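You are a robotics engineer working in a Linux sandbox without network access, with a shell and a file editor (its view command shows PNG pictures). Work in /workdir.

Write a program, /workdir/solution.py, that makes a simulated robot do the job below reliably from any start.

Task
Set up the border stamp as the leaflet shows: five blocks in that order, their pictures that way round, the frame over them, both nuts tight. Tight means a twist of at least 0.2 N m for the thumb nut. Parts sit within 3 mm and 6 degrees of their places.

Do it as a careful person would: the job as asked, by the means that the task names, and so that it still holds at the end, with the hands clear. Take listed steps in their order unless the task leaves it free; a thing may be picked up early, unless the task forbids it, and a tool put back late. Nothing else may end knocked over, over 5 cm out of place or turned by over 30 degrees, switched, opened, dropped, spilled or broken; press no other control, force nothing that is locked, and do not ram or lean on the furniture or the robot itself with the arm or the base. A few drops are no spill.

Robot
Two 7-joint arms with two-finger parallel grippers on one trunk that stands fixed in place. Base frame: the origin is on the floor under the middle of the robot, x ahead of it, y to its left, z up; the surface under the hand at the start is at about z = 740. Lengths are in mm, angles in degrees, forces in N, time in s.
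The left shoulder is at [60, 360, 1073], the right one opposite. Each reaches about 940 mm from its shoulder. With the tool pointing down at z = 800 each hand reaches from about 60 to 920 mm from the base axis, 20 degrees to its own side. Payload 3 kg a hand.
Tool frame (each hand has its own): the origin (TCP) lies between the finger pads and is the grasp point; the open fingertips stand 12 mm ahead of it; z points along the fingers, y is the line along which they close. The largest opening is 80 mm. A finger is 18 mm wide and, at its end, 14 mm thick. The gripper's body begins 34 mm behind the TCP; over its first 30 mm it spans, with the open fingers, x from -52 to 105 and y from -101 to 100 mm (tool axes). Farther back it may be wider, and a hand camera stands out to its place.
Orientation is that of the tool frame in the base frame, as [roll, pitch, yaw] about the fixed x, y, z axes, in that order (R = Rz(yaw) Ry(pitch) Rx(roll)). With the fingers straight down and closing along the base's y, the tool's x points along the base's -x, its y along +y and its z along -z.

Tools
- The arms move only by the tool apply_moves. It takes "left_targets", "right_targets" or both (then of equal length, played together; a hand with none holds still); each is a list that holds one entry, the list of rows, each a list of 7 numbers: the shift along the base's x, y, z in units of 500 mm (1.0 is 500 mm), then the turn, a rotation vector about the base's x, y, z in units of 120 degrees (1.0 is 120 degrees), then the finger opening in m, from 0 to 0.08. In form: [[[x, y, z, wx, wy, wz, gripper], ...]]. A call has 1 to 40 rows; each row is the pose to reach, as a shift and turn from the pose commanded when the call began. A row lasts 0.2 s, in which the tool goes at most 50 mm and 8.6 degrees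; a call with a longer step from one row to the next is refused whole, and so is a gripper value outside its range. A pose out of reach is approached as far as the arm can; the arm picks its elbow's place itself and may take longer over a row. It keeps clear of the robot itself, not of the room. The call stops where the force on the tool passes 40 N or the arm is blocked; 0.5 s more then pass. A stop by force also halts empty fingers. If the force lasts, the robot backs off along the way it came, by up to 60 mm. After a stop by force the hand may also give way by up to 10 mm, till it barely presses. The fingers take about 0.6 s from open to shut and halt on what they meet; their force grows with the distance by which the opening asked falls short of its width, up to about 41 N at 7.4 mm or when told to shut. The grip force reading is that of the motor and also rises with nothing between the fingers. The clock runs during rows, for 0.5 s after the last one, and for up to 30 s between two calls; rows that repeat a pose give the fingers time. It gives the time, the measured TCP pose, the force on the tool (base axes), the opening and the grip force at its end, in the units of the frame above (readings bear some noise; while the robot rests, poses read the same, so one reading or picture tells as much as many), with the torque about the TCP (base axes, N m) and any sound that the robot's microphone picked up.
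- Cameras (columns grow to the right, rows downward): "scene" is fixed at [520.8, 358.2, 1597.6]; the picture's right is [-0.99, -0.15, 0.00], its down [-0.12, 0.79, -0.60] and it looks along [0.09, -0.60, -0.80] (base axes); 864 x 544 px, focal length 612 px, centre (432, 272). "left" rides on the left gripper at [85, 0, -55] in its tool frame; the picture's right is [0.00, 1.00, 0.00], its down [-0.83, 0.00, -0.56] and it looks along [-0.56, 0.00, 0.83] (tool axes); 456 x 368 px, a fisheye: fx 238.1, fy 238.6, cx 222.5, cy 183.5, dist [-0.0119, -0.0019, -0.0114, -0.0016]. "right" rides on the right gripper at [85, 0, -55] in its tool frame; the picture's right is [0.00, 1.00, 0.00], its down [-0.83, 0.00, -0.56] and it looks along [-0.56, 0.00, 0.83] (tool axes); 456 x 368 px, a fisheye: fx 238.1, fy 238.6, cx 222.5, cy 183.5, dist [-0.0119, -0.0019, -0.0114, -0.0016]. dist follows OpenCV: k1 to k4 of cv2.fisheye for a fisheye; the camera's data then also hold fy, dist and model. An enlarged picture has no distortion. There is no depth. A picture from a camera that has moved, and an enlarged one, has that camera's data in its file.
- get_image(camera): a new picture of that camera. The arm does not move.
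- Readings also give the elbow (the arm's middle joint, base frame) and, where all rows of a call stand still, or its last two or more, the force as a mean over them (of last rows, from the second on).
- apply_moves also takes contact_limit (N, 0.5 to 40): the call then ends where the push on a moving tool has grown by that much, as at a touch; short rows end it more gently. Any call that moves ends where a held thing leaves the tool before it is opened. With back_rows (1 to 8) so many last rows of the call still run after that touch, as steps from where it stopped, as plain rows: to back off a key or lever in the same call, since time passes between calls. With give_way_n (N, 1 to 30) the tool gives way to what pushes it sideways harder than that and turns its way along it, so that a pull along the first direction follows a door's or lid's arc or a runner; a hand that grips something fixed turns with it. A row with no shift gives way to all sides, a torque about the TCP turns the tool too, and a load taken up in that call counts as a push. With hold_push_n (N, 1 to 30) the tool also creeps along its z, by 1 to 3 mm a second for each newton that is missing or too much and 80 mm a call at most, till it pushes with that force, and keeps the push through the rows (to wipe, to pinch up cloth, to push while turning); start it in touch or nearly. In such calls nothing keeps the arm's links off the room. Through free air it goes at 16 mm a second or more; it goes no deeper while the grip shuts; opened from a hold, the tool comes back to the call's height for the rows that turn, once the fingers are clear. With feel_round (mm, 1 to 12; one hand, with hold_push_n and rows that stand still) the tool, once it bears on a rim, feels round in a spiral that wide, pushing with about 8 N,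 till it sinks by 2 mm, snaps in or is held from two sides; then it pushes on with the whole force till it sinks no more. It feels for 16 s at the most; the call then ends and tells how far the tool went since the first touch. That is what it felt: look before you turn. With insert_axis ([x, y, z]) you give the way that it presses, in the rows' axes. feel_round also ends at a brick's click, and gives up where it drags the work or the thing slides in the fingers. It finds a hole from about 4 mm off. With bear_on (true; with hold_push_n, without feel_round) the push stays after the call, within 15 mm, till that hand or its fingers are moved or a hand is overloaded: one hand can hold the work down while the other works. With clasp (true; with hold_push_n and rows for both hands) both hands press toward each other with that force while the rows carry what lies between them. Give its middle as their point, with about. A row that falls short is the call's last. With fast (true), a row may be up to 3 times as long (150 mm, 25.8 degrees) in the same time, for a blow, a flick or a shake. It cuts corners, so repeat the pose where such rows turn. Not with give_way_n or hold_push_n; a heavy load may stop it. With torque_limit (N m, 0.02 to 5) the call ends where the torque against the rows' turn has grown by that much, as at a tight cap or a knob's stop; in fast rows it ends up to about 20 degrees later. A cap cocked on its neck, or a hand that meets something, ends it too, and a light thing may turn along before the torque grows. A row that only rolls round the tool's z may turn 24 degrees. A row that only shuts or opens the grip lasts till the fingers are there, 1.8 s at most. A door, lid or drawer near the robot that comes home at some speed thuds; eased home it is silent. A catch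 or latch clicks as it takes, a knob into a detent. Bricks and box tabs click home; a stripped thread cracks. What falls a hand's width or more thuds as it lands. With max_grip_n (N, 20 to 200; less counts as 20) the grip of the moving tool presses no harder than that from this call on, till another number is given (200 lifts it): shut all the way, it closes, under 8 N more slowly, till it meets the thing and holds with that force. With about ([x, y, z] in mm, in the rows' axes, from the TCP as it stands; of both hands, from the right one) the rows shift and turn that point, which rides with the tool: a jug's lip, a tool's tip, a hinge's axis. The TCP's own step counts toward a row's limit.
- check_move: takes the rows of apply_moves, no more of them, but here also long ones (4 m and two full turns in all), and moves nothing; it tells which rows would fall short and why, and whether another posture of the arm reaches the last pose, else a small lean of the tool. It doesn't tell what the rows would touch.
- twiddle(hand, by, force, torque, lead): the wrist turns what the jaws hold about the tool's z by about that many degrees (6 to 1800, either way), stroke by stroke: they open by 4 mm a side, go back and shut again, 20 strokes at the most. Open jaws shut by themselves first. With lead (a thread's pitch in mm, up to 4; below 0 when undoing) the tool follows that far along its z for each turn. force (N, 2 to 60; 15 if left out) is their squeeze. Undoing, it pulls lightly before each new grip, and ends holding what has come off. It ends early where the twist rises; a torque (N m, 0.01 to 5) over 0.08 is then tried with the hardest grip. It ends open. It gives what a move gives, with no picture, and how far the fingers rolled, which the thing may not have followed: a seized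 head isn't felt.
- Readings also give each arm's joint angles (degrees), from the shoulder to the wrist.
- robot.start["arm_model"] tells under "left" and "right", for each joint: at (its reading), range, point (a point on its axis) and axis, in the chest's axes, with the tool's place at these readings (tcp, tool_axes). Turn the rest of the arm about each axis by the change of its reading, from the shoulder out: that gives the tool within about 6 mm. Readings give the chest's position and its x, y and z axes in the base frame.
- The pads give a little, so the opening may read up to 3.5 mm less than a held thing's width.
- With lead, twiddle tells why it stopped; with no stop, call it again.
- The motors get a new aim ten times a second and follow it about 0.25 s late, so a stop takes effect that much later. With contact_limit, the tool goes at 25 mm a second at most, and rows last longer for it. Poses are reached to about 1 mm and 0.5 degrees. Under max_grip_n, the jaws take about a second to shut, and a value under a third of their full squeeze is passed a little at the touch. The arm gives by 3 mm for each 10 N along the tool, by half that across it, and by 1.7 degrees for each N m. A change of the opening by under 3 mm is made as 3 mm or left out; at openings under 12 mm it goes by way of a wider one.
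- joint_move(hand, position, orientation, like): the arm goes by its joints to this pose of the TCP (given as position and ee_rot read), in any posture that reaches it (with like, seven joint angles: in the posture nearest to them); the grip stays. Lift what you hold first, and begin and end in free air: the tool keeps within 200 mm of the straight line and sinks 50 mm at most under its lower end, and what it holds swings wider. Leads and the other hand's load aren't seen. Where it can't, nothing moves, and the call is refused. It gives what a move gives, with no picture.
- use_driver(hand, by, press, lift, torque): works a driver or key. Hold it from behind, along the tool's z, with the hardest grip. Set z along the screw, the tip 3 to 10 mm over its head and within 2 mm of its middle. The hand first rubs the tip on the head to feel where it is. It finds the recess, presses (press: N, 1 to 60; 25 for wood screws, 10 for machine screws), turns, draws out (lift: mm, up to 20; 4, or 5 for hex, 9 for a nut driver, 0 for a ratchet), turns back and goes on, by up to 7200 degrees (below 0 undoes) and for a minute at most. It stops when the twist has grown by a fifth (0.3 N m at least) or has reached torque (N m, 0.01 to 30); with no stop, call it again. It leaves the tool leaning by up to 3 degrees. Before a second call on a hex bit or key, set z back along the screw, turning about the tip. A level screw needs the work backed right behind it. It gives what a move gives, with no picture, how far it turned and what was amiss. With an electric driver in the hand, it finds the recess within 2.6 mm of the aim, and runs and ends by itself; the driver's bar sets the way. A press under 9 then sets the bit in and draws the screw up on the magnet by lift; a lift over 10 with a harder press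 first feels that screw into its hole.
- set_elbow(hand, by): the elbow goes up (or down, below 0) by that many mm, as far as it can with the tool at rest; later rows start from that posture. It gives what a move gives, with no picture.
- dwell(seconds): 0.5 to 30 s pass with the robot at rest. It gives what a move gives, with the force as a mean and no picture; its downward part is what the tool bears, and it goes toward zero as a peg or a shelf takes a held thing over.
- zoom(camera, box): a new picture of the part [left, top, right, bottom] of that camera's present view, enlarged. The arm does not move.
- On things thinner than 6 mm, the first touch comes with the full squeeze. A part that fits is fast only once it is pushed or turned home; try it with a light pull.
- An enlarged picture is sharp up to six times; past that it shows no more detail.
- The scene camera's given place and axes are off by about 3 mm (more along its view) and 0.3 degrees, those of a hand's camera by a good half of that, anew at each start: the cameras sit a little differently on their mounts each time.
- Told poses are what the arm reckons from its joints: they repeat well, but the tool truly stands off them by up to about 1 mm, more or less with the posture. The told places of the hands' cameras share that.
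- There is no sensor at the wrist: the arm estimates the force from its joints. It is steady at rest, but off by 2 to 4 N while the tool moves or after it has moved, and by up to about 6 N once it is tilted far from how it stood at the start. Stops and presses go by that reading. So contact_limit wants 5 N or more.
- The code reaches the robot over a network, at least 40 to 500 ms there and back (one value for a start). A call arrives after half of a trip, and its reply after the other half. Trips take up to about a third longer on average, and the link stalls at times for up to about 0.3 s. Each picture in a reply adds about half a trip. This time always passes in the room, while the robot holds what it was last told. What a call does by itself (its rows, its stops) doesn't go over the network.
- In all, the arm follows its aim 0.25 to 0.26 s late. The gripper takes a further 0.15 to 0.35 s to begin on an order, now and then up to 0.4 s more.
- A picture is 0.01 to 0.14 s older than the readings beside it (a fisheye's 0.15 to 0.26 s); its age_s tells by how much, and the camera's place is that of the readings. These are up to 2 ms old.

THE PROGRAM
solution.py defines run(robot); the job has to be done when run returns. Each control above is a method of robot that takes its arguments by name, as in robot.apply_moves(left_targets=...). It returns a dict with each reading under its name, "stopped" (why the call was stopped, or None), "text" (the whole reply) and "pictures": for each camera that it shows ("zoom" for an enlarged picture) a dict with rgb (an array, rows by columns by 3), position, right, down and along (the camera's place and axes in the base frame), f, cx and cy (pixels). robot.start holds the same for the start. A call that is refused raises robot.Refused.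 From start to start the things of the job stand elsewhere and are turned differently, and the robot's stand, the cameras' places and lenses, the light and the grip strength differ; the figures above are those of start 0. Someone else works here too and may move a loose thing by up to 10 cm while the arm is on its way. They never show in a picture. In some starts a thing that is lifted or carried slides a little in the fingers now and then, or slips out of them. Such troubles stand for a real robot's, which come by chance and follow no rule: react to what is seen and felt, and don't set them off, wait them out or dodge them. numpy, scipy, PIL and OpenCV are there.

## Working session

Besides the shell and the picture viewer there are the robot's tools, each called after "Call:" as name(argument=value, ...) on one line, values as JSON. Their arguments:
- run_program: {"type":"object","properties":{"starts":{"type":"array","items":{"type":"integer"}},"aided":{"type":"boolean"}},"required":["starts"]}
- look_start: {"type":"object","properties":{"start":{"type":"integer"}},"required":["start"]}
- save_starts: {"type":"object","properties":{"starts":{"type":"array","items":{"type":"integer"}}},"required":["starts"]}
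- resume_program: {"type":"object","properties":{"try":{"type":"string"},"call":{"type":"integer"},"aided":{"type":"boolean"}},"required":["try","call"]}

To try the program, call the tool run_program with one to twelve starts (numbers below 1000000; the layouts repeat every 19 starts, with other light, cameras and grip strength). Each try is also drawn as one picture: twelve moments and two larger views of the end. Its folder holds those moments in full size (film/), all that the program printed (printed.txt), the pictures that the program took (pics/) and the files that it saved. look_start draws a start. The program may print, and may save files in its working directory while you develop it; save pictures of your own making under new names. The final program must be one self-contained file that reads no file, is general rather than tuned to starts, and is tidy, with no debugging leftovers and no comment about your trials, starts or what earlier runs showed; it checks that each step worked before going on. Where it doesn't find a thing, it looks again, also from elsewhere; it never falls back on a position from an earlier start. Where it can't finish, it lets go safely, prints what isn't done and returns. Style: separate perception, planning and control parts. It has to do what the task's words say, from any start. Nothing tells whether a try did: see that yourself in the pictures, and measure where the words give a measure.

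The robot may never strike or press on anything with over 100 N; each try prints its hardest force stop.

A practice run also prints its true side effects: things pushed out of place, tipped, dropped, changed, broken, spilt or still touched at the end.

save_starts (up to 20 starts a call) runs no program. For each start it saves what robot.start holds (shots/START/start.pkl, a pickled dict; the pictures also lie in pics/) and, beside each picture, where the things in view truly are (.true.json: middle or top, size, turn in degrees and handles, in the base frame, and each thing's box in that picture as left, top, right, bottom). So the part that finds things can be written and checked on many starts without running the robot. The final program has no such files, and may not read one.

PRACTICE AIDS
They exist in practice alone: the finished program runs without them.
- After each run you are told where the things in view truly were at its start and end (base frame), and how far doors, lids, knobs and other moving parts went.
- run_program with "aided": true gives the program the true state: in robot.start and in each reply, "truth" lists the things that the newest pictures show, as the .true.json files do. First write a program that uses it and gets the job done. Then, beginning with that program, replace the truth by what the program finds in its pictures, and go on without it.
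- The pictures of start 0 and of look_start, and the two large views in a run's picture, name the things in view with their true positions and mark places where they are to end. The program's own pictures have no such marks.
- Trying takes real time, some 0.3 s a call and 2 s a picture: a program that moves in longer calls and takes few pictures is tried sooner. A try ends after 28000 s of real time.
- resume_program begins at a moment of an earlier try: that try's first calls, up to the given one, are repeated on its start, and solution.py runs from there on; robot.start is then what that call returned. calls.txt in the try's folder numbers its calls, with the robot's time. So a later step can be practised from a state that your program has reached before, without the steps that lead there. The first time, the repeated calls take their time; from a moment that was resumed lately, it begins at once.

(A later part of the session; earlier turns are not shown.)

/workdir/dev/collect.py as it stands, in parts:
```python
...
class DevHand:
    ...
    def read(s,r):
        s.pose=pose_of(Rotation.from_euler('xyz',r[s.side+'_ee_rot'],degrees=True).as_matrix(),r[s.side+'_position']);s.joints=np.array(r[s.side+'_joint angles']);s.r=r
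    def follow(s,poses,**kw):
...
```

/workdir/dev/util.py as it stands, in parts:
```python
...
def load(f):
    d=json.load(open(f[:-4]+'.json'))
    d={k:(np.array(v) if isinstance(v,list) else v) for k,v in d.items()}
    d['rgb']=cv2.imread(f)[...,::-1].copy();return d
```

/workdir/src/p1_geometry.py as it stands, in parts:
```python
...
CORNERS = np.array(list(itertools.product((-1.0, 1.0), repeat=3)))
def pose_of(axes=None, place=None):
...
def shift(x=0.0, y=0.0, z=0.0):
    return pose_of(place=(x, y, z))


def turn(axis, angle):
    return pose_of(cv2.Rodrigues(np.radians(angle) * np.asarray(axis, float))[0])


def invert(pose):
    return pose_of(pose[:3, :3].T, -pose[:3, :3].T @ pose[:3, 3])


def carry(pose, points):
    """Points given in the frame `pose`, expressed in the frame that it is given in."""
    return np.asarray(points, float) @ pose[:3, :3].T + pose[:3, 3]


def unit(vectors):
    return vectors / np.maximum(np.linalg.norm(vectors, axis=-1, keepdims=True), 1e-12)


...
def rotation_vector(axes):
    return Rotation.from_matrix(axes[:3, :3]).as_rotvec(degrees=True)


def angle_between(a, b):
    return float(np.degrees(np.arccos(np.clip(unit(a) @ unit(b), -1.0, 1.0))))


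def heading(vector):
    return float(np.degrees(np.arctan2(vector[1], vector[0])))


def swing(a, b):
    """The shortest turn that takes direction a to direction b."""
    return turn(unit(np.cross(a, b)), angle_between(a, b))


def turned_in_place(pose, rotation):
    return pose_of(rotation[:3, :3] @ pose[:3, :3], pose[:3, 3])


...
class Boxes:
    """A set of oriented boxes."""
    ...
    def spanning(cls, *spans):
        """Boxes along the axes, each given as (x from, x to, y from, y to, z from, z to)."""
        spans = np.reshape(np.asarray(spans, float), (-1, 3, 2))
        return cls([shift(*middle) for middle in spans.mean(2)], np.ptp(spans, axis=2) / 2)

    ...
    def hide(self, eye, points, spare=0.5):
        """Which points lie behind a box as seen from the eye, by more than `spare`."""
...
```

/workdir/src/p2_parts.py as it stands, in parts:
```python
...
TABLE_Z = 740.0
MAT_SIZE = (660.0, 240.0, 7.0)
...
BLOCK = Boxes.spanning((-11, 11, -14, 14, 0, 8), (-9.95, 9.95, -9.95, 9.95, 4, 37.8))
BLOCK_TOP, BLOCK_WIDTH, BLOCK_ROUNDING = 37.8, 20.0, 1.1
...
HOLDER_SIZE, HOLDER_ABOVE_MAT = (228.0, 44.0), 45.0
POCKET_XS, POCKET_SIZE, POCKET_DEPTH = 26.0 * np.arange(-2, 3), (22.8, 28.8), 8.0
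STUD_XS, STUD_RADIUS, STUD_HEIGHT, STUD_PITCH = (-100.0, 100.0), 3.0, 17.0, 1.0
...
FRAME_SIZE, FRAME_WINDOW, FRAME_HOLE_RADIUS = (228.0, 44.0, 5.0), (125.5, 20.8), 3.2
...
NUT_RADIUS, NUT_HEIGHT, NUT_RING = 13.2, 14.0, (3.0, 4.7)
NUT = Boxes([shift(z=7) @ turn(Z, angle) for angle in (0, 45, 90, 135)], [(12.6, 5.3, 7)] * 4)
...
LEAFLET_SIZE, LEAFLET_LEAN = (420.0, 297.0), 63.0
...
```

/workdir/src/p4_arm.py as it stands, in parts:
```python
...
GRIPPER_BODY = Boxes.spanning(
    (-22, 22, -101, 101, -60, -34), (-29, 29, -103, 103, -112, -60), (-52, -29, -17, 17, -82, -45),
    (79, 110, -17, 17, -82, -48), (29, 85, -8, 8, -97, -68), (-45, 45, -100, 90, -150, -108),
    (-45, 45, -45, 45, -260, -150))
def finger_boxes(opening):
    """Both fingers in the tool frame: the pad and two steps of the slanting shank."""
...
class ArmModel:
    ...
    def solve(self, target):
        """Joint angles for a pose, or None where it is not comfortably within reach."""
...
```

View /workdir/pics/a.png

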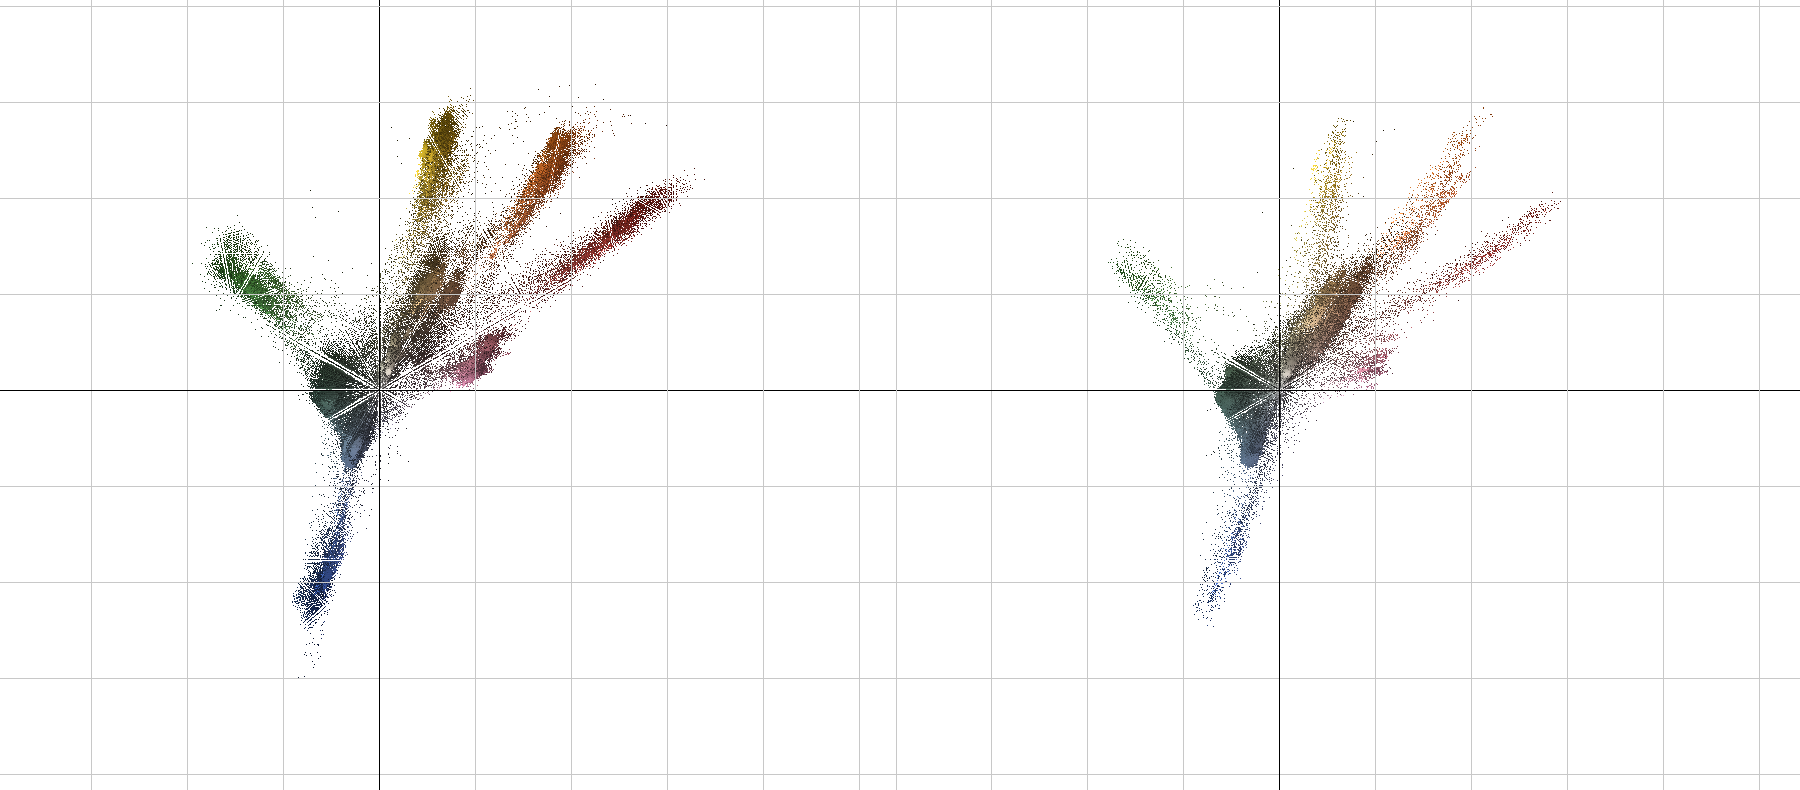

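```bash
cd /workdir; cat > src/p3_vision.py <<'E'


# ======================================================================================
# Perception: pictures and colours
# ======================================================================================

# Where each block colour lies in the chroma plane: hue, saturation and its spread.
COLOURS = {"orange": (53, 0.56, 0.20), "yellow": (77, 0.52, 0.21), "pink": (16, 0.235, 0.10),
           "blue": (-108, 0.40, 0.18), "red": (33, 0.60, 0.24), "green": (142, 0.36, 0.16)}


class View:
    """A picture with its camera. `blind` is what stands in the way, such as the gripper."""

    def __init__(self, picture, offset=(0.0, 0.0, 0.0), blind=Boxes()):
        left, _, right = np.linalg.svd(np.transpose([picture[k] for k in ("right", "down", "along")]))
        self.axes = left @ right
        self.eye = np.asarray(picture["position"], float) + self.axes @ offset
        self.focal = np.array([picture["f"], picture.get("fy", picture["f"])])
        self.centre = np.array([picture["cx"], picture["cy"]]) - 0.5
        self.fisheye = np.asarray(picture["dist"]) if picture.get("model") == "fisheye" else None
        self.rgb = cv2.GaussianBlur(picture["rgb"].astype(np.float32), (0, 0), 0.7)
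        self.size = np.array(self.rgb.shape[1::-1])
        self.blind = blind
        self._cues = {}

    def _bend(self, angle):
        return 1 + sum(k * angle ** (2 * n + 2) for n, k in enumerate(self.fisheye))

    def project(self, points):
        local = (points - self.eye) @ self.axes
        if self.fisheye is None:
            return self.centre + self.focal * local[..., :2] / np.maximum(local[..., 2:], 1e-3)
        angle = np.minimum(np.arctan2(np.linalg.norm(local[..., :2], axis=-1), local[..., 2]), 1.4)
        return self.centre + self.focal * unit(local[..., :2]) * (angle * self._bend(angle))[..., None]

    def rays(self, pixels):
        flat = (np.asarray(pixels, float) - self.centre) / self.focal
        if self.fisheye is not None:
            radius = angle = np.linalg.norm(flat, axis=-1, keepdims=True)
            for _ in range(4):
                angle = np.minimum(radius / self._bend(angle), 1.4)
            flat = unit(flat) * np.tan(angle)
        return unit(np.concatenate([flat, np.ones_like(flat[..., :1])], axis=-1) @ self.axes.T)

    def on_level(self, pixel, height):
        """Where the ray through a pixel meets the level plane at this height."""
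        ray = self.rays(pixel)
        return self.eye + ray * (height - self.eye[2]) / min(ray[2], -1e-3)

    def pixel_size(self, point):
        return float(np.linalg.norm(point - self.eye) / self.focal[0])

    def covers(self, points, border=3):
        pixels = self.project(points)
        inside = ((pixels > border) & (pixels < self.size - 1 - border)).all(-1)
        return inside & (unit(points - self.eye) @ self.axes[:, 2] > 0.5)

    def shows(self, points):
        return self.covers(points) & ~self.blind.hide(self.eye, points)

    def sample(self, image, points):
        """The image at a two-dimensional array of points in space."""
        pixels = self.project(points).astype(np.float32)
        return cv2.remap(image, pixels, None, cv2.INTER_LINEAR, borderMode=cv2.BORDER_REPLICATE)

    def cue(self, name):
        """An image that is above zero where the picture looks like the named material."""
        if name not in self._cues:
            self._cues[name] = self._make_cue(name).astype(np.float32)
        return self._cues[name]

    def _make_cue(self, name):
        red, green, blue = np.moveaxis(self.rgb + 2, -1, 0)
        total = red + green + blue
        u, v = (red - green) / total * 1.225, (red + green - 2 * blue) / total * 0.707

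        def tint(hue, saturation, spread, width):
            cos, sin = np.cos(np.radians(hue)), np.sin(np.radians(hue))
            off = np.hypot((u * cos + v * sin - saturation) / spread, (v * cos - u * sin) / width)
            return np.clip(2 * (1 - off), -1, 1)

        if name in COLOURS:
            return tint(*COLOURS[name], 0.085 if name == "pink" else 0.11)
        if name == "wood":
            return tint(56, 0.21, 0.13, 0.08)
        if name == "warm":
            return (0.4 * u + 0.92 * v) / 0.1
        if name == "ground":
            return np.clip(np.minimum(-0.85 * u - 0.53 * v - 0.03, 0.24 - np.hypot(u, v)) / 0.03, -1, 1)
        if name == "grey":
            return np.clip((0.115 - np.hypot(u, v)) / 0.05, -1.5, 1)
        if name == "bright":
            return np.log(total / np.median(total)) / 0.25
        if name == "pale":
            return np.minimum(np.minimum(self.cue("grey"), -self.cue("ground")), self.cue("bright") + 1)
        if name == "black":
            return -self.cue("ground") - np.clip(self.cue("bright"), -2, 3) / 2
        raise KeyError(name)

    def clear_pixels(self):
        """Mask of the pixels that the lens shows and nothing blinds."""
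        rows, columns = np.mgrid[2:self.size[1]:4, 2:self.size[0]:4]
        far = self.eye + 2000 * self.rays(np.c_[columns.ravel(), rows.ravel()])
        clear = (~self.blind.hide(self.eye, far)).reshape(rows.shape) & (
            unit(far - self.eye) @ self.axes[:, 2] > 0.55).reshape(rows.shape)
        clear = ndimage.binary_erosion(clear, iterations=2, border_value=1)
        return cv2.resize(clear.astype(np.uint8), tuple(self.size), interpolation=cv2.INTER_NEAREST) > 0


def plane_grid(pose, xs, ys):
    """Points of a pose's x-y plane, with x along the columns and y along the rows."""
    x, y = np.meshgrid(xs, ys)
    return carry(pose, np.stack([x, y, np.zeros_like(x)], axis=-1))


def blobs(mask, least):
    """The connected parts of a mask that have at least so many pixels, with holes filled."""
    count, labels, stats, _ = cv2.connectedComponentsWithStats(mask.astype(np.uint8))
    return [ndimage.binary_fill_holes(labels == k) for k in range(1, count)
            if stats[k, cv2.CC_STAT_AREA] >= least]


def middle_of(mask):
    return np.argwhere(mask).mean(0)[::-1]


# ======================================================================================
# Perception: finding things in a wide picture
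# ======================================================================================

def find_strip(view, height, cues, inside, around, yaws):
    """Best level placement of a flat shape; returns (pose, match from 0 to 1).

    `inside` and `around` are rectangles (x from, x to, y from, y to) in the shape's frame,
    which should show the first and the second of the cues.
    """
    step = 3.0
    xs, ys = np.arange(250, 1200, step), np.arange(-800, 600, step)
    grid = plane_grid(shift(z=height), xs, ys)
    seen = view.covers(grid) & (view.sample(view.clear_pixels().astype(np.float32), grid) > 0.5)
    maps = [np.where(seen, view.sample(view.cue(name), grid) > 0, 0.6).astype(np.float32) for name in cues]
    radius = np.ceil(np.abs(around).max() * 1.1 / step)
    offsets = np.arange(-radius, radius + 1) * step
    best = (None, 0.0)
    for yaw in yaws:
        x, y, _ = np.moveaxis(plane_grid(turn(Z, -yaw), offsets, offsets), -1, 0)
        match = 1.0
        for image, group in [(maps[0], inside)] + [(maps[1], [span]) for span in around]:
            kernel = sum((x > a) & (x < b) & (y > c) & (y < d) for a, b, c, d in group).astype(np.float32)
            share = cv2.filter2D(image, -1, kernel / kernel.sum(), borderType=cv2.BORDER_CONSTANT)
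            match = match * (share if image is maps[0] else 0.6 + 0.4 * share)
        row, column = np.unravel_index(match.argmax(), match.shape)
        if match[row, column] > best[1]:
            best = (shift(xs[column], ys[row], height) @ turn(Z, yaw), float(match[row, column]))
    return best


def spot_holder(view):
    height = TABLE_Z + MAT_SIZE[2] + HOLDER_ABOVE_MAT
    around = [(-70, 70, 28, 40), (-70, 70, -62, -50), (134, 146, -25, 25), (-146, -134, -25, 25)]
    pose, match = find_strip(view, height, ("wood", "ground"), [(-120, 120, -21, 21)], around,
                             np.arange(-180, 0, 3.0))
    return pose if match > 0.45 else None


def spot_frame(view, height):
    inside = [(-112, -65, -20, 20), (65, 112, -20, 20), (-65, 65, 12, 20), (-65, 65, -20, -12)]
    around = [(-110, 110, 25, 31), (-110, 110, -34, -28), (118, 126, -20, 20), (-126, -118, -20, 20),
              (-58, 58, -6, 6)]
    pose, match = find_strip(view, height, ("pale", "ground"), inside, around, np.arange(-180, 0, 2.0))
    return pose @ shift(z=-FRAME_SIZE[2]) if match > 0.4 else None


def spot_leaflet(view):
    around = [(-200, 200, -14, -2), (-234, -218, 0, 24), (218, 234, 0, 24)]
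    pose, match = find_strip(view, TABLE_Z, ("pale", "ground"), [(-208, 208, 2, 24)], around,
                             np.arange(-135, -44, 2.0))
    return pose @ turn(X, LEAFLET_LEAN) if match > 0.5 else None


def ground_around(view, place, radius):
    """The share of a circle round a place that shows the mat or the table."""
    angles = np.linspace(0, 2 * np.pi, 40, endpoint=False)
    ring = place + radius * np.c_[np.cos(angles), np.sin(angles), np.zeros(40)]
    return float(np.mean(view.sample(view.cue("ground"), ring[None]) > 0))


def spot_blocks(view, colour, height):
    """Candidates (score, place) for the block of this colour."""
    found = []
    mask = ndimage.binary_opening((view.cue(colour) > 0) & view.clear_pixels(), np.ones((2, 2)))
    for blob in blobs(ndimage.binary_closing(mask, iterations=2), 25):
        place = view.on_level(middle_of(blob), height)
        area = blob.sum() * view.pixel_size(place) ** 2
        ground = ground_around(view, place, 38)
        if 200 < area < 2200 and ground > 0.15 and view.pixel_size(place) < 2.6:
            found.append((min(area / 700, 1) * min(ground / 0.4, 1) - 0.1 * view.pixel_size(place), place))
    return found


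def spot_nuts(view, height):
    """Candidates (score, place) for nuts: colourless discs on the ground, best with a brass eye."""
    xs, ys = (np.arange(-420, 420, 1.5) + view.eye[k] for k in (0, 1))
    grid = plane_grid(shift(z=height), xs, ys)
    seen = view.covers(grid) & (view.sample(view.clear_pixels().astype(np.float32), grid) > 0.5)
    radius = np.hypot(*np.mgrid[-16:17, -16:17]) * 1.5

    def mean_over(image, inner, outer):
        kernel = ((radius >= inner) & (radius <= outer)).astype(np.float32)
        return cv2.filter2D(image.astype(np.float32), -1, kernel / kernel.sum())

    ground, grey, warm, bright = (view.sample(view.cue(name), grid)
                                  for name in ("ground", "grey", "warm", "bright"))
    body = mean_over(seen & (ground < 0.3) & (grey > -0.3) & (bright < 2.5), 6.5, 11)
    free = mean_over(ground > 0, 19, 24)
    brass = mean_over(warm, 0, 5) - mean_over(warm, 7, 11)
    score = body * np.clip(free / 0.7, 0, 1) * np.clip(0.45 + brass, 0, 1.5)
    peaks = (score > 0.35) & (score == ndimage.maximum_filter(score, 21))
    return [(score[tuple(at)] / 1.5 - 0.1 * view.pixel_size(grid[tuple(at)]), grid[tuple(at)])
            for at in np.argwhere(peaks)]


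# ======================================================================================
# Perception: fitting a part's outline to close pictures
# ======================================================================================

@dataclass
class Edges:
    """Points on edges; across each, along its normal, the cue falls (times the sign)."""
    points: np.ndarray
    normals: np.ndarray
    cue: str
    sign: int = 1

    def only(self, keep):
        return Edges(self.points[keep], self.normals[keep], self.cue, self.sign)


@dataclass
class Fit:
    pose: np.ndarray
    support: float  # the share of the visible outline that the pictures bear out


def sight_normals(points, tangents, outward, eye):
    """Directions across both the edge and the line of sight, pointing out of the part."""
    normals = unit(np.cross(tangents, points - eye))
    return normals * np.where((normals * outward).sum(-1, keepdims=True) < 0, -1, 1)


def line_edges(start, end, outward, eye, cue, spacing=2.0):
    start, end = np.array(start, float), np.array(end, float)
    points = np.linspace(start, end, max(2, int(np.linalg.norm(end - start) / spacing)))
    return Edges(points, sight_normals(points, end - start, np.asarray(outward), eye), cue)


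def rectangle_edges(x, size, height, eye, cue, corner=1.5, hole=False):
    """The sides of a level rectangle around (x, 0), less its corners."""
    a, b = np.array(size[:2]) / 2
    sides = [((x - a + corner, side * b, height), (x + a - corner, side * b, height), side * Y)
             for side in (-1, 1)]
    sides += [((x + side * a, corner - b, height), (x + side * a, b - corner, height), side * X)
              for side in (-1, 1)]
    return [line_edges(start, end, -out if hole else out, eye, cue) for start, end, out in sides]


def circle_edges(centre, radius, eye, cue, count=40, hole=False):
    angles = np.linspace(0, 2 * np.pi, count, endpoint=False)
    radial = np.c_[np.cos(angles), np.sin(angles), np.zeros(count)]
    points = centre + radius * radial
    return Edges(points, sight_normals(points, np.cross(Z, radial), -radial if hole else radial, eye), cue)


def cylinder_edges(foot, radius, height, eye, cue, spacing=1.0):
    """The two straight sides of an upright cylinder's silhouette."""
    toward = (eye - foot) * (1, 1, 0)
    angle = np.degrees(np.arccos(min(radius / np.linalg.norm(toward), 1.0)))
    sides = [turn(Z, side * angle)[:3, :3] @ unit(toward) for side in (-1, 1)]
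    return [line_edges(foot + radius * out + Z, foot + radius * out + (height - 1) * Z, out, eye, cue, spacing)
            for out in sides]


def block_outline(colour):
    """The silhouette of the two rounded boxes that make a block."""
    def outline(eye):
        points, normals = [], []
        for k in (0, 1):
            middle, core = BLOCK.poses[k, :3, 3], BLOCK.halves[k] - BLOCK_ROUNDING
            other = Boxes(BLOCK.poses[1 - k], BLOCK.halves[1 - k] + 0.2)
            for along, corner in itertools.product(range(3), CORNERS):
                if corner[along] > 0:
                    continue
                tangent = np.eye(3)[along]
                start, outward = middle + corner * core, corner * (1 - tangent)
                line = line_edges(start, start + 2 * core * tangent, outward, eye, colour, 1.2)
                if (line.normals[0] * outward >= 0).all():
                    rim = line.points + BLOCK_ROUNDING * line.normals
                    free = ~other.hide(eye, rim, -np.inf)
                    points.append(rim[free])
                    normals.append(line.normals[free])
        return [Edges(np.concatenate(points), np.concatenate(normals), colour)]
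    return outline


def holder_outline(empty_pockets):
    def outline(eye):
        edges = [line_edges((-70, side * 22, 0), (70, side * 22, 0), side * Y, eye, "bright")
                 for side in (-1, 1)]
        for pocket in empty_pockets:
            edges += rectangle_edges(POCKET_XS[pocket], POCKET_SIZE, 0, eye, "bright", hole=True)
        for x in STUD_XS:
            edges += cylinder_edges(x * X, STUD_RADIUS, STUD_HEIGHT - 1, eye, "grey")
            foot = circle_edges(x * X, STUD_RADIUS, eye, "grey", 24)
            edges.append(foot.only(unit(foot.points - x * X) @ unit((eye - x * X) * (1, 1, 0)) > 0.2))
        return edges
    return outline


def frame_outline(eye):
    top = FRAME_SIZE[2]
    return (rectangle_edges(0, FRAME_SIZE, top, eye, "bright", corner=5)
            + rectangle_edges(0, FRAME_WINDOW, top, eye, "bright", hole=True)
            + [circle_edges((x, 0, top), FRAME_HOLE_RADIUS, eye, "bright", 24, hole=True) for x in STUD_XS])


def nut_outline(eye):
    up = eye[2] > NUT_HEIGHT / 2
    near, far = (NUT_HEIGHT * Z, 0 * Z) if up else (0 * Z, NUT_HEIGHT * Z)
    edges = cylinder_edges(0 * Z, NUT_RADIUS, NUT_HEIGHT, eye, "black")
    for centre, faces_eye in ((near, False), (far, True)):
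        rim = circle_edges(centre, NUT_RADIUS, eye, "black", 60)
        edges.append(rim.only((((rim.points - centre) * (eye - rim.points)).sum(1) > 0) == faces_eye))
    if abs(unit(eye - near)[2]) > 0.25:
        edges.append(circle_edges(near, NUT_RING[1], eye, "warm", 60))
        edges.append(circle_edges(near, NUT_RING[0], eye, "bright", 30, hole=True))
    return edges


def leaflet_outline(eye):
    half = LEAFLET_SIZE[0] / 2
    edges = [line_edges((5 - half, 0, 0), (half - 5, 0, 0), -Y, eye, "pale", 6)]
    return edges + [line_edges((side * half, 4, 0), (side * half, 110, 0), side * X, eye, "pale", 3)
                    for side in (-1, 1)]


def find_edges(view, edges, reach):
    """How far along its normal each edge point is seen (NaN where it is not seen)."""
    step = 0.7 * view.pixel_size(edges.points.mean(0))
    count = int(max(reach / step, 3)) + 4
    offsets = np.arange(-count, count + 1) * step
    lines = edges.points[:, None] + offsets[:, None] * edges.normals[:, None]
    contrast = np.linalg.norm(np.gradient(view.sample(view.rgb, lines), axis=1), axis=2)[:, 3:-3]
    cue = edges.sign * view.sample(view.cue(edges.cue), lines)
    fall = np.clip(cue[:, :-6] - cue[:, 6:], 0, 1)
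    offsets = offsets[3:-3]
    best = (contrast * fall * np.exp(-0.7 * (offsets / offsets[-1]) ** 2))[:, 1:-1].argmax(1) + 1
    rows = np.arange(len(best))
    before, peak, after = (contrast[rows, best + k] for k in (-1, 0, 1))
    fine = np.clip((after - before) / np.maximum(2 * (2 * peak - before - after), 1e-6), -1, 1)
    return np.where((fall[rows, best] > 0.3) & (peak > 1.0), offsets[best] + fine * step, np.nan)


def fit_outline(views, outline, pose, reaches=(4, 2, 1, 0.5, 0.5), tilt_spread=20.0, place_spread=20.0):
    """Refines a pose until the outline lies on the edges in the pictures.

    The spreads tell how far the fit may stray from the given pose where the edges say little.
    """
    first, support = pose, 0.0
    lever = np.radians(1.0)
    stiffness = np.r_[np.ones(3) / place_spread, 1 / tilt_spread, 1 / tilt_spread, 1 / 20.0] ** 2
    for reach in reaches:
        slopes, gaps, pixels = [], [], []
        for view in views:
            for edges in outline(carry(invert(pose), view.eye)):
                edges = Edges(carry(pose, edges.points), edges.normals @ pose[:3, :3].T, edges.cue, edges.sign)
                edges = edges.only(view.shows(edges.points))
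                if len(edges.points):
                    gaps.append(find_edges(view, edges, reach))
                    slopes.append(np.c_[edges.normals, lever * np.cross(edges.points - pose[:3, 3], edges.normals)])
                    pixels.append(np.full(len(edges.points), view.pixel_size(edges.points.mean(0))))
        if not gaps:
            return Fit(pose, 0.0)
        slopes, gaps, pixels = (np.concatenate(parts) for parts in (slopes, gaps, pixels))
        found, gaps = np.isfinite(gaps), np.nan_to_num(gaps)
        strayed = np.r_[pose[:3, 3] - first[:3, 3], rotation_vector(pose[:3, :3] @ first[:3, :3].T)]
        change = np.zeros(6)
        for scale in (1.0, 0.5, 0.25, 0.15, 0.15):
            misfit = (gaps - slopes @ change) / np.maximum(scale * reach, 0.6 * pixels)
            weights = found / (1 + misfit ** 2) / (2 * pixels + 0.2 * reach) ** 2
            change = np.linalg.solve((slopes.T * weights) @ slopes + np.diag(stiffness),
                                     (slopes.T * weights) @ gaps - stiffness * strayed)
        support = float(np.mean(found & (np.abs(gaps - slopes @ change) < 0.25 + pixels)))
        pose = shift(*change[:3]) @ turned_in_place(pose, turn(unit(change[3:]), np.linalg.norm(change[3:])))
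    return Fit(pose, support if found.sum() >= 25 else 0.0)


def spread_directions(count):
    heights = 1 - 2 * (np.arange(count) + 0.5) / count
    angles = np.arange(count) * np.pi * (3 - np.sqrt(5))
    return np.c_[np.sqrt(1 - heights ** 2)[:, None] * np.c_[np.cos(angles), np.sin(angles)], heights]


BLOCK_MIDDLE = 19.0 * Z
BLOCK_TURNS = np.array([(swing(Z, axis) @ turn(Z, spin))[:3, :3]
                        for axis in spread_directions(260) for spin in range(0, 180, 12)])


def block_blob(view, colour, near):
    """The patch of this colour that best fits a block near a place, or None."""
    size = view.pixel_size(near)
    mask = ndimage.binary_opening(view.cue(colour) > 0, iterations=max(1, int(0.6 / size)))
    patches = blobs(ndimage.binary_closing(mask, iterations=max(1, int(1.0 / size))), 200 / size ** 2)
    return min(patches, key=lambda patch: np.linalg.norm(middle_of(patch) - view.project(near)), default=None)


def block_guesses(view, blob, near, count):
    """Poses whose convex silhouette is most like the patch's, all well apart."""
    border = cv2.convexHull(np.argwhere(blob)[:, ::-1].astype(np.float32))[:, 0]
    frame = swing(Z, view.rays(middle_of(blob)))[:3, :3]
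    rays, distance = view.rays(border) @ frame, np.linalg.norm(near - view.eye)
    angles = np.linspace(0, 2 * np.pi, 32, endpoint=False)
    sides = np.c_[np.cos(angles), np.sin(angles)]
    seen = (distance * rays[:, :2] / rays[:, 2:] @ sides.T).max(0) - BLOCK_ROUNDING
    core = Boxes(BLOCK.poses, BLOCK.halves - BLOCK_ROUNDING).corners().reshape(-1, 3) - BLOCK_MIDDLE
    corners = core @ BLOCK_TURNS.swapaxes(1, 2) @ frame
    widths = (corners[..., :2] / (1 + corners[..., 2:] / distance) @ sides.T).max(1)
    shifts = (seen - widths) @ sides / 16
    scales = np.clip(seen.mean() / widths.mean(1), 0.9, 1.12)
    misfit = np.abs(seen - shifts @ sides.T - scales[:, None] * widths).mean(1)
    guesses = []
    while len(guesses) < count:
        k = misfit.argmin()
        middle = view.eye + frame @ np.r_[shifts[k], distance] / scales[k]
        guesses.append(pose_of(BLOCK_TURNS[k], middle - BLOCK_TURNS[k] @ BLOCK_MIDDLE))
        alike = (BLOCK_TURNS[:, :, 2] @ BLOCK_TURNS[k, :, 2] > 0.93) & (
            np.abs(BLOCK_TURNS[:, :, 0] @ BLOCK_TURNS[k, :, 0]) > 0.9)
        misfit[alike] = np.inf
    return guesses


def block_mismatch(view, colour, pose):
    """The area in mm2 over which a picture disagrees with the block at this pose."""
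    middle = carry(pose, BLOCK_MIDDLE)
    steps = np.arange(-30, 30, 0.6)
    grid = plane_grid(pose_of(swing(Z, middle - view.eye)[:3, :3], middle), steps, steps)
    points = grid.reshape(-1, 3)
    coloured = view.sample(view.cue(colour), grid).ravel() > 0
    wrong = Boxes(BLOCK.poses, BLOCK.halves - 0.2).at(pose).hide(view.eye, points, -np.inf) != coloured
    if carry(invert(pose), view.eye)[2] > BLOCK_TOP:
        relief, core = (Boxes.spanning((-half, half, -half, half, BLOCK_TOP, BLOCK_TOP + 1.4)).at(pose)
                        .hide(view.eye, points, -np.inf) for half in (8.5, 2.0))
        wrong = np.where(core, coloured, wrong & ~relief)
    return float((wrong & view.shows(points)).sum() * 0.36)


def locate_block(views, colour, near, floor):
    """The block's pose in any attitude, up to a half turn about its axis; None if it is not seen."""
    best, least = None, np.inf
    for view in views:
        blob = block_blob(view, colour, near)
        for guess in block_guesses(view, blob, near, 8) if blob is not None else ():
            fit = fit_outline(views, block_outline(colour), guess, (4, 3, 2, 1, 0.5))
            lowest = BLOCK.at(fit.pose).corners()[..., 2].min() - floor
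            cost = np.mean([block_mismatch(seen, colour, fit.pose) for seen in views])
            cost += 100 * (1 - fit.support) + 4 * np.clip(abs(lowest - 3.5) - 6, 0, 5)
            if cost < least:
                best, least = fit, cost
    return best if least < 130 and best.support > 0.6 else None


def locate_nut(views, near, floor):
    """The nut's pose with its z upward; None if it is not seen."""
    view, size = views[0], views[0].pixel_size(near)
    body = ndimage.gaussian_filter(np.minimum(view.cue("black"), view.cue("grey") + 1.2), 1.5 / size) > 0
    depth = ndimage.distance_transform_edt(ndimage.binary_fill_holes(body)) * size
    brass = ndimage.gaussian_filter(np.clip(view.cue("warm") - 1, 0, 2), 3 / size)
    likely = np.minimum(depth, 9) * (depth < 18) * (1 + brass) + 0.01 * depth
    row, column = np.unravel_index(likely.argmax(), likely.shape)
    if likely[row, column] < 5:
        return None
    rows, columns = np.indices(depth.shape)
    pixel = middle_of((depth > 0.6 * depth[row, column]) & (np.hypot(rows - row, columns - column) * size < 12))
    middle = view.on_level(pixel, near[2])
    best, most = None, -np.inf
    for axis in [Z] + list(spread_directions(24)[:12]):
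        guess = shift(*middle) @ swing(Z, axis) @ shift(z=-NUT_HEIGHT / 2)
        fit = fit_outline(views, nut_outline, guess, (5, 4, 3, 2, 1, 0.7))
        lowest = NUT.at(fit.pose).corners()[..., 2].min() - floor
        merit = fit.support - 0.02 * np.clip(abs(lowest - 3.5) - 6, 0, 5)
        if merit > most:
            best, most = fit, merit
    if best.pose[2, 2] < 0:
        best.pose = best.pose @ shift(z=NUT_HEIGHT) @ turn(X, 180)
    return best if most > 0.45 else None


# ======================================================================================
# Perception: the leaflet and the blocks' pictures
# ======================================================================================

MOTIF_STEPS = np.linspace(-0.5, 0.5, 48)


def darkness(view, colour, grid):
    """From 0 on the block's colour to 1 on its dark picture."""
    return np.clip(0.5 - view.sample(view.cue(colour), grid) / 2, 0, 1)


def read_row(view, leaflet):
    """The top view's five (colour, picture) from left to right; None if it can't be read."""
    scale = 4.0
    xs, ys = np.arange(20, 205, 1 / scale), np.arange(10, 125, 1 / scale)
    grid = plane_grid(leaflet, xs, ys)
    squares = []
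    for colour in COLOURS:
        mask = (view.sample(view.cue(colour), grid) > -0.5) & view.covers(grid)
        for blob in blobs(ndimage.binary_closing(ndimage.binary_opening(mask, iterations=2), iterations=3),
                          30 * scale ** 2):
            (column, row), sides, angle = cv2.minAreaRect(np.argwhere(blob)[:, ::-1].astype(np.float32))
            if max(sides) < 1.3 * min(sides) and blob.sum() > 0.8 * sides[0] * sides[1]:
                squares.append((xs[0] + column / scale, ys[0] + row / scale, np.mean(sides) / scale, colour))
    for row in itertools.combinations(sorted(squares), len(POCKET_XS)):
        x, y, side = np.transpose([square[:3] for square in row])
        pitch = np.diff(x)
        if np.ptp(pitch) < 2 and np.abs(np.diff(y)).max() < 1.2 and 1.1 < pitch.mean() / side.mean() < 1.7:
            steps = MOTIF_STEPS * pitch.mean() * BLOCK_WIDTH / np.diff(POCKET_XS)[0]
            return [(colour, darkness(view, colour, plane_grid(leaflet, x + steps, y + steps)))
                    for x, y, _, colour in row]
    return None


def way_round(view, colour, pose, motif):
    """Above zero if the block's picture lies as the motif does, below zero if it is reversed."""
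    eye = carry(invert(pose), view.eye) - BLOCK_TOP * Z
    grid = plane_grid(pose @ shift(z=BLOCK_TOP + 1.4), MOTIF_STEPS * BLOCK_WIDTH, MOTIF_STEPS * BLOCK_WIDTH)
    if unit(eye)[2] < 0.4 or not view.shows(grid[8:-8:8, 8:-8:8].reshape(-1, 3)).all():
        return 0.0
    inner = (slice(4, -4),) * 2
    seen = darkness(view, colour, grid)[inner].astype(np.float32)
    wall = 1.4 * eye[1::-1] / eye[2] * len(MOTIF_STEPS) / BLOCK_WIDTH
    scores = []
    for template in (motif, motif[::-1, ::-1]):
        template = template * np.pad(np.ones((42, 42)), 3)
        raised = np.max([ndimage.shift(template, wall * part, order=1) for part in (0, 0.5, 1)], axis=0)
        scores.append(cv2.matchTemplate(raised.astype(np.float32), seen, cv2.TM_CCOEFF_NORMED).max())
    return float(scores[0] - scores[1])
E
cat > dev/env.py <<'E'
import sys,pickle,time,glob
exec(''.join(open(p).read() for p in sorted(glob.glob('src/p*.py'))))
np.set_printoptions(suppress=True,linewidth=200,precision=2)
def mkview(p,T,off=(0,0,0),w=80): return View(p,np.array(off,float),(GRIPPER_BODY+finger_boxes(w)).at(T))
def draw(v,outline,pose,im=None,col=(0,255,255)):
    im=np.ascontiguousarray(v.rgb.clip(0,255).astype('u1')) if im is None else im
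    for e in outline(carry(invert(pose),v.eye)):
        P=carry(pose,e.points)
        if len(P)==0: continue
        for u in v.project(P[v.shows(P)]): im[int(round(u[1])),int(round(u[0]))]=col
    return im
E
cat > dev/t_coarse.py <<'E'
exec(open('dev/env.py').read())
offs={}
for f in sorted(glob.glob('runs/01[01]_*/log.pkl')):
    log,th=pickle.load(open(f,'rb'));print('==',f)
    fr=[t for t in th if t['name']=='clamp frame'][0]['centre']
    S=[mkview(p,T) for t,h,p,T in log if t=='survey' and h=='right']
    t0=time.time();v=S[1]
    H=spot_holder(v);F=spot_frame(v,762);L=spot_leaflet(v);t1=time.time()
    d=lambda T,c:None if T is None else np.r_[T[:3,3]-c,heading(T[:3,0])]
    Lf=fit_outline([v],leaflet_outline,L,(10,6,3,2),3,20)
    print('holder',d(H,[fr[0]+82,fr[1],792]),'frame',d(F,[fr[0],fr[1],757]),'leaf',d(L,0),d(Lf.pose,0),angle_between(Lf.pose[:3,2],Z),round(Lf.support,2),round(t1-t0,1))
    lf=[t for t in th if 'leaflet' in t['name']]
    if lf: c=lf[0]['centre'];print('   true leaf',d(shift(c[0],c[1],740)@turn(Z,lf[0]['yaw'])@shift(y=-96.5),0))
    V=[mkview(p,T) for t,h,p,T in log if t=='holder'];fits=[fit_outline([v],holder_outline(range(5)),H,(6,4,2,1,.5,.5),1) for v in V]
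    A=np.vstack([np.c_[np.eye(3),-v.axes] for v in V]+[[0,0,1,0,0,0]]);b=np.r_[np.concatenate([x.pose[:3,3] for x in fits]),792]
    x=np.linalg.lstsq(A,b,rcond=None)[0];offs[f]=x[3:]
    print('   calib',x[:3]-[fr[0]+82,fr[1],792],x[3:],np.abs(A@x-b).max().round(2),[round(k.support,2) for k in fits],[np.round(rotation_vector(k.pose@turn(Z,90)),1) for k in fits])
    S=[mkview(p,T) for t,h,p,T in log if t=='survey']
    out=[]
    for col in COLOURS:
        c=sorted([k for v in S for k in spot_blocks(v,col,766)],key=lambda k:-k[0]);tr=[t['centre'] for t in th if t['name'].startswith(col)][0]
        out.append(col[:3]+' '+' '.join(f'{s:.1f}/{np.linalg.norm(p[:2]-tr[:2]):.0f}' for s,p in c))
    print('  ',' | '.join(out))
    c=sorted([k for v in S for k in spot_nuts(v,758)],key=lambda k:-k[0]);tr=np.array([t['centre'] for t in th if 'nut' in t['name']])
    print('   nuts',' '.join(f'{s:.1f}/{np.linalg.norm(p[:2]-tr[:,:2],axis=1).argmin()}:{np.linalg.norm(p[:2]-tr[:,:2],axis=1).min():.0f}' for s,p in c))
pickle.dump(offs,open('dev/offs.pkl','wb'))
E
python3 dev/t_coarse.py
```

```text
== runs/010_start1/log.pkl
holder [ -1.   0.   0. -90.] frame [  0.  -3.   0. -92.] leaf [ 913. -182.  740.  -89.] [ 912.56 -179.79  740.81  -88.09] 62.97944935278966 0.79 6.9
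   true leaf [ 907.56 -158.37  740.    -88.  ]
   calib [-0.89 -0.66 -0.  ] [-1.83 -1.01  3.34] 0.23 [0.91, 0.97, 0.91] [array([-0.1, -0.1,  0.1]), array([-0. , -0.1,  0.1]), array([ 0. , -0.1,  0.1])]
   ora 0.8/10 0.7/12 0.7/11 0.7/13 0.6/8 | yel 0.8/3 0.8/7 0.7/8 0.7/6 | pin 0.8/3 0.6/7 0.6/9 0.6/7 | blu 0.9/4 0.9/1 0.8/2 0.8/0 0.4/15 | red 0.8/4 0.8/4 0.8/3 0.6/7 0.1/20 | gre 0.8/1 0.8/2 0.8/1 0.8/2
   nuts 0.9/0:1 0.9/0:1 0.9/0:1 0.9/0:2 0.9/0:3 0.9/0:3 0.8/0:4 0.8/0:3 0.8/0:5 0.7/1:3 0.7/1:3 0.5/0:391 0.4/0:158 0.4/1:357 0.3/1:227 0.3/1:238 0.3/1:229 0.3/1:315 0.3/1:342 0.2/1:343 0.2/0:151 0.2/0:127 0.2/1:223 0.2/0:207 0.2/0:102 0.2/1:232 0.2/1:304 0.2/0:263 0.2/1:227 0.2/0:203 0.2/0:193 0.2/0:261 0.2/1:227 0.2/0:212 0.2/1:258 0.2/0:234 0.2/0:264 0.2/0:224 0.2/0:252 0.2/0:214 0.2/0:231 0.2/0:257 0.2/0:239 0.2/1:262 0.2/1:176 0.2/0:145 0.2/1:232 0.2/0:152 0.2/1:177 0.2/1:328 0.1/1:169 0.1/0:143 0.1/1:170 0.1/0:154 0.1/1:185 0.1/0:208 0.1/0:220 0.1/0:150 0.1/1:219 0.1/0:190 0.1/0:240 0.1/0:142 0.1/0:150 0.1/1:217 0.1/0:130 0.1/1:251 0.1/0:151 0.1/0:159 0.1/1:225 0.1/0:132 0.1/0:346 0.1/1:318 0.1/1:319 0.1/1:298 0.1/1:299 0.1/1:347 0.1/1:172 0.1/1:166 0.1/0:342 0.1/0:148 0.1/1:360 0.1/1:255 0.1/0:136 0.1/1:254 0.1/0:354 0.1/1:369 0.1/0:341 0.1/0:173 0.1/1:222 0.1/1:219 0.1/1:276 0.1/1:385 0.1/0:152 0.1/1:393 0.1/0:370 0.1/1:255 0.1/0:349 0.1/0:389 0.1/1:292 0.1/1:294 0.1/0:373 0.1/0:370 0.1/1:285 0.1/1:206 0.1/0:394 0.1/0:336 0.1/0:362 0.1/1:215 0.1/0:358 0.1/0:366 0.1/0:354 0.1/0:303 0.1/1:366 0.1/0:373 0.1/1:218 0.1/0:295 0.1/0:380 0.0/1:359 0.0/0:348 0.0/0:345 0.0/0:302 0.0/1:407 0.0/0:99 0.0/1:228 0.0/1:386 0.0/0:346 0.0/0:367 0.0/0:379
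== runs/010_start14/log.pkl
holder [  4.   0.   0. -90.] frame [  2.   0.   0. -90.] leaf [ 820. -122.  740.  -77.] [ 821.87 -130.62  745.21  -78.77] 63.35360965475135 0.78 7.0
   true leaf [ 830.61 -166.06  740.    -78.  ]
   calib [ 0.98  0.31 -0.  ] [-0.51  0.24  1.43] 0.21 [0.93, 0.96, 0.89] [array([-0.2,  0. , -0. ]), array([ 0.1, -0.1,  0. ]), array([ 0.2, -0.3, -0. ])]
   ora 0.9/2 0.8/6 0.7/293 0.2/283 | yel 0.8/10 0.8/13 0.8/3 0.5/17 | pin 0.9/1 0.8/4 0.8/5 0.2/12 | blu 0.9/5 0.8/3 0.8/5 0.8/5 0.7/7 | red 0.8/14 0.8/21 0.8/23 0.3/21 0.3/32 | gre 0.9/1 0.9/1 0.8/2 0.8/4
   nuts 0.9/0:2 0.8/1:1 0.8/1:1 0.8/0:2 0.8/1:0 0.7/0:3 0.7/1:1 0.7/1:2 0.3/0:359 0.3/1:341 0.3/0:208 0.3/1:377 0.3/0:371 0.3/1:176 0.3/1:357 0.3/1:336 0.2/0:387 0.2/1:391 0.2/0:367 0.2/1:335 0.2/1:117 0.2/0:182 0.2/0:352 0.2/1:324 0.2/1:124 0.2/1:160 0.2/1:119 0.2/0:130 0.2/0:123 0.2/0:355 0.2/1:106 0.2/0:184 0.2/0:227 0.2/1:204 0.2/1:135 0.2/1:122 0.1/1:110 0.1/0:215 0.1/1:238 0.1/1:213 0.1/0:159 0.1/1:168 0.1/0:185 0.1/1:331 0.1/1:131 0.1/1:169 0.1/1:333 0.1/1:166 0.1/1:117 0.1/1:344 0.1/1:335 0.1/1:131 0.1/0:115 0.1/0:138 0.1/1:109 0.1/1:380 0.1/0:355 0.1/0:211 0.1/0:225 0.1/0:225 0.1/0:227 0.1/1:178 0.1/0:299 0.1/0:328 0.1/0:336 0.1/0:256 0.1/0:295 0.1/0:242 0.1/1:347 0.1/1:172 0.1/0:261 0.1/0:272 0.1/1:332 0.1/0:272 0.1/0:299 0.1/0:314 0.1/0:277 0.1/0:75 0.1/0:242 0.1/0:196 0.1/1:325 0.1/0:139 0.1/1:325 0.1/0:353 0.1/1:328 0.1/0:203 0.1/0:302 0.1/0:297 0.0/1:326 0.0/0:268 0.0/1:178 0.0/0:112 0.0/1:374 0.0/0:324 0.0/0:281 0.0/1:431 0.0/0:252
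== runs/010_start15/log.pkl
holder [  4.  -4.   0. -93.] frame [ -1.  -1.   0. -88.] leaf [ 850. -401.  740.  -79.] [ 863.09 -401.22  738.45  -78.25] 63.24600608891532 0.24 6.9
   true leaf [ 830.56 -174.63  740.    -92.  ]
   calib [ 0.29 -0.27 -0.  ] [ 1.74 -1.46  4.46] 0.58 [0.93, 0.99, 0.9] [array([-0.1, -0. , -0.1]), array([ 0.2, -0. , -0.1]), array([ 0.3, -0.2, -0. ])]
   ora 0.9/1 0.8/2 0.8/3 0.5/20 0.4/176 0.3/175 0.2/175 0.1/241 0.1/214 | yel 0.8/11 0.8/13 0.8/22 0.5/22 | pin 0.8/5 0.8/6 0.8/13 | blu 0.8/6 0.8/6 0.8/3 0.7/8 0.7/5 | red 0.9/2 0.8/4 0.8/3 0.8/4 | gre 0.9/3 0.9/2 0.8/3 0.8/2
   nuts 0.8/0:2 0.8/0:2 0.8/1:6 0.7/0:1 0.7/0:3 0.6/1:4 0.6/1:5 0.6/1:6 0.5/0:8 0.5/0:410 0.5/0:401 0.4/0:368 0.4/0:377 0.4/0:369 0.4/0:12 0.4/0:371 0.3/1:188 0.3/0:180 0.3/0:212 0.3/1:102 0.3/0:218 0.3/1:182 0.2/0:226 0.2/0:205 0.2/1:117 0.2/0:188 0.2/1:168 0.2/1:220 0.2/0:208 0.2/1:173 0.2/0:190 0.2/1:154 0.2/0:161 0.2/1:101 0.2/0:197 0.2/0:150 0.2/0:217 0.2/0:125 0.2/1:246 0.2/0:126 0.1/0:147 0.1/1:266 0.1/0:109 0.1/1:249 0.1/0:132 0.1/1:153 0.1/1:211 0.1/1:127 0.1/1:235 0.1/0:89 0.1/0:292 0.1/1:272 0.1/1:194 0.1/1:240 0.1/0:62 0.1/0:266 0.1/0:237 0.1/0:78 0.1/0:213 0.1/1:196 0.1/0:226 0.1/1:81 0.1/0:32 0.1/0:261 0.1/0:276 0.1/1:237 0.1/1:241 0.1/0:263 0.1/1:268 0.1/0:221 0.1/0:212 0.1/0:216 0.1/0:228 0.1/1:216 0.1/0:283 0.0/0:303 0.0/0:323 0.0/0:72 0.0/1:263 0.0/0:349 0.0/0:360 0.0/1:258 0.0/1:262
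== runs/010_start16/log.pkl
holder [  2.   2.   0. -90.] frame [  3.  -1.   0. -90.] leaf [ 859. -266.  740.  -91.] [ 859.98 -266.    740.79  -90.63] 63.00088512849389 0.56 8.5
   true leaf [ 857.5 -218.   740.   -90. ]
   calib [-0.35  0.28  0.  ] [-1.42 -1.74  0.34] 0.28 [0.95, 0.95, 0.89] [array([-0.4,  0.1,  0.2]), array([ 0.1, -0. ,  0.2]), array([ 0.2, -0.2,  0.2])]
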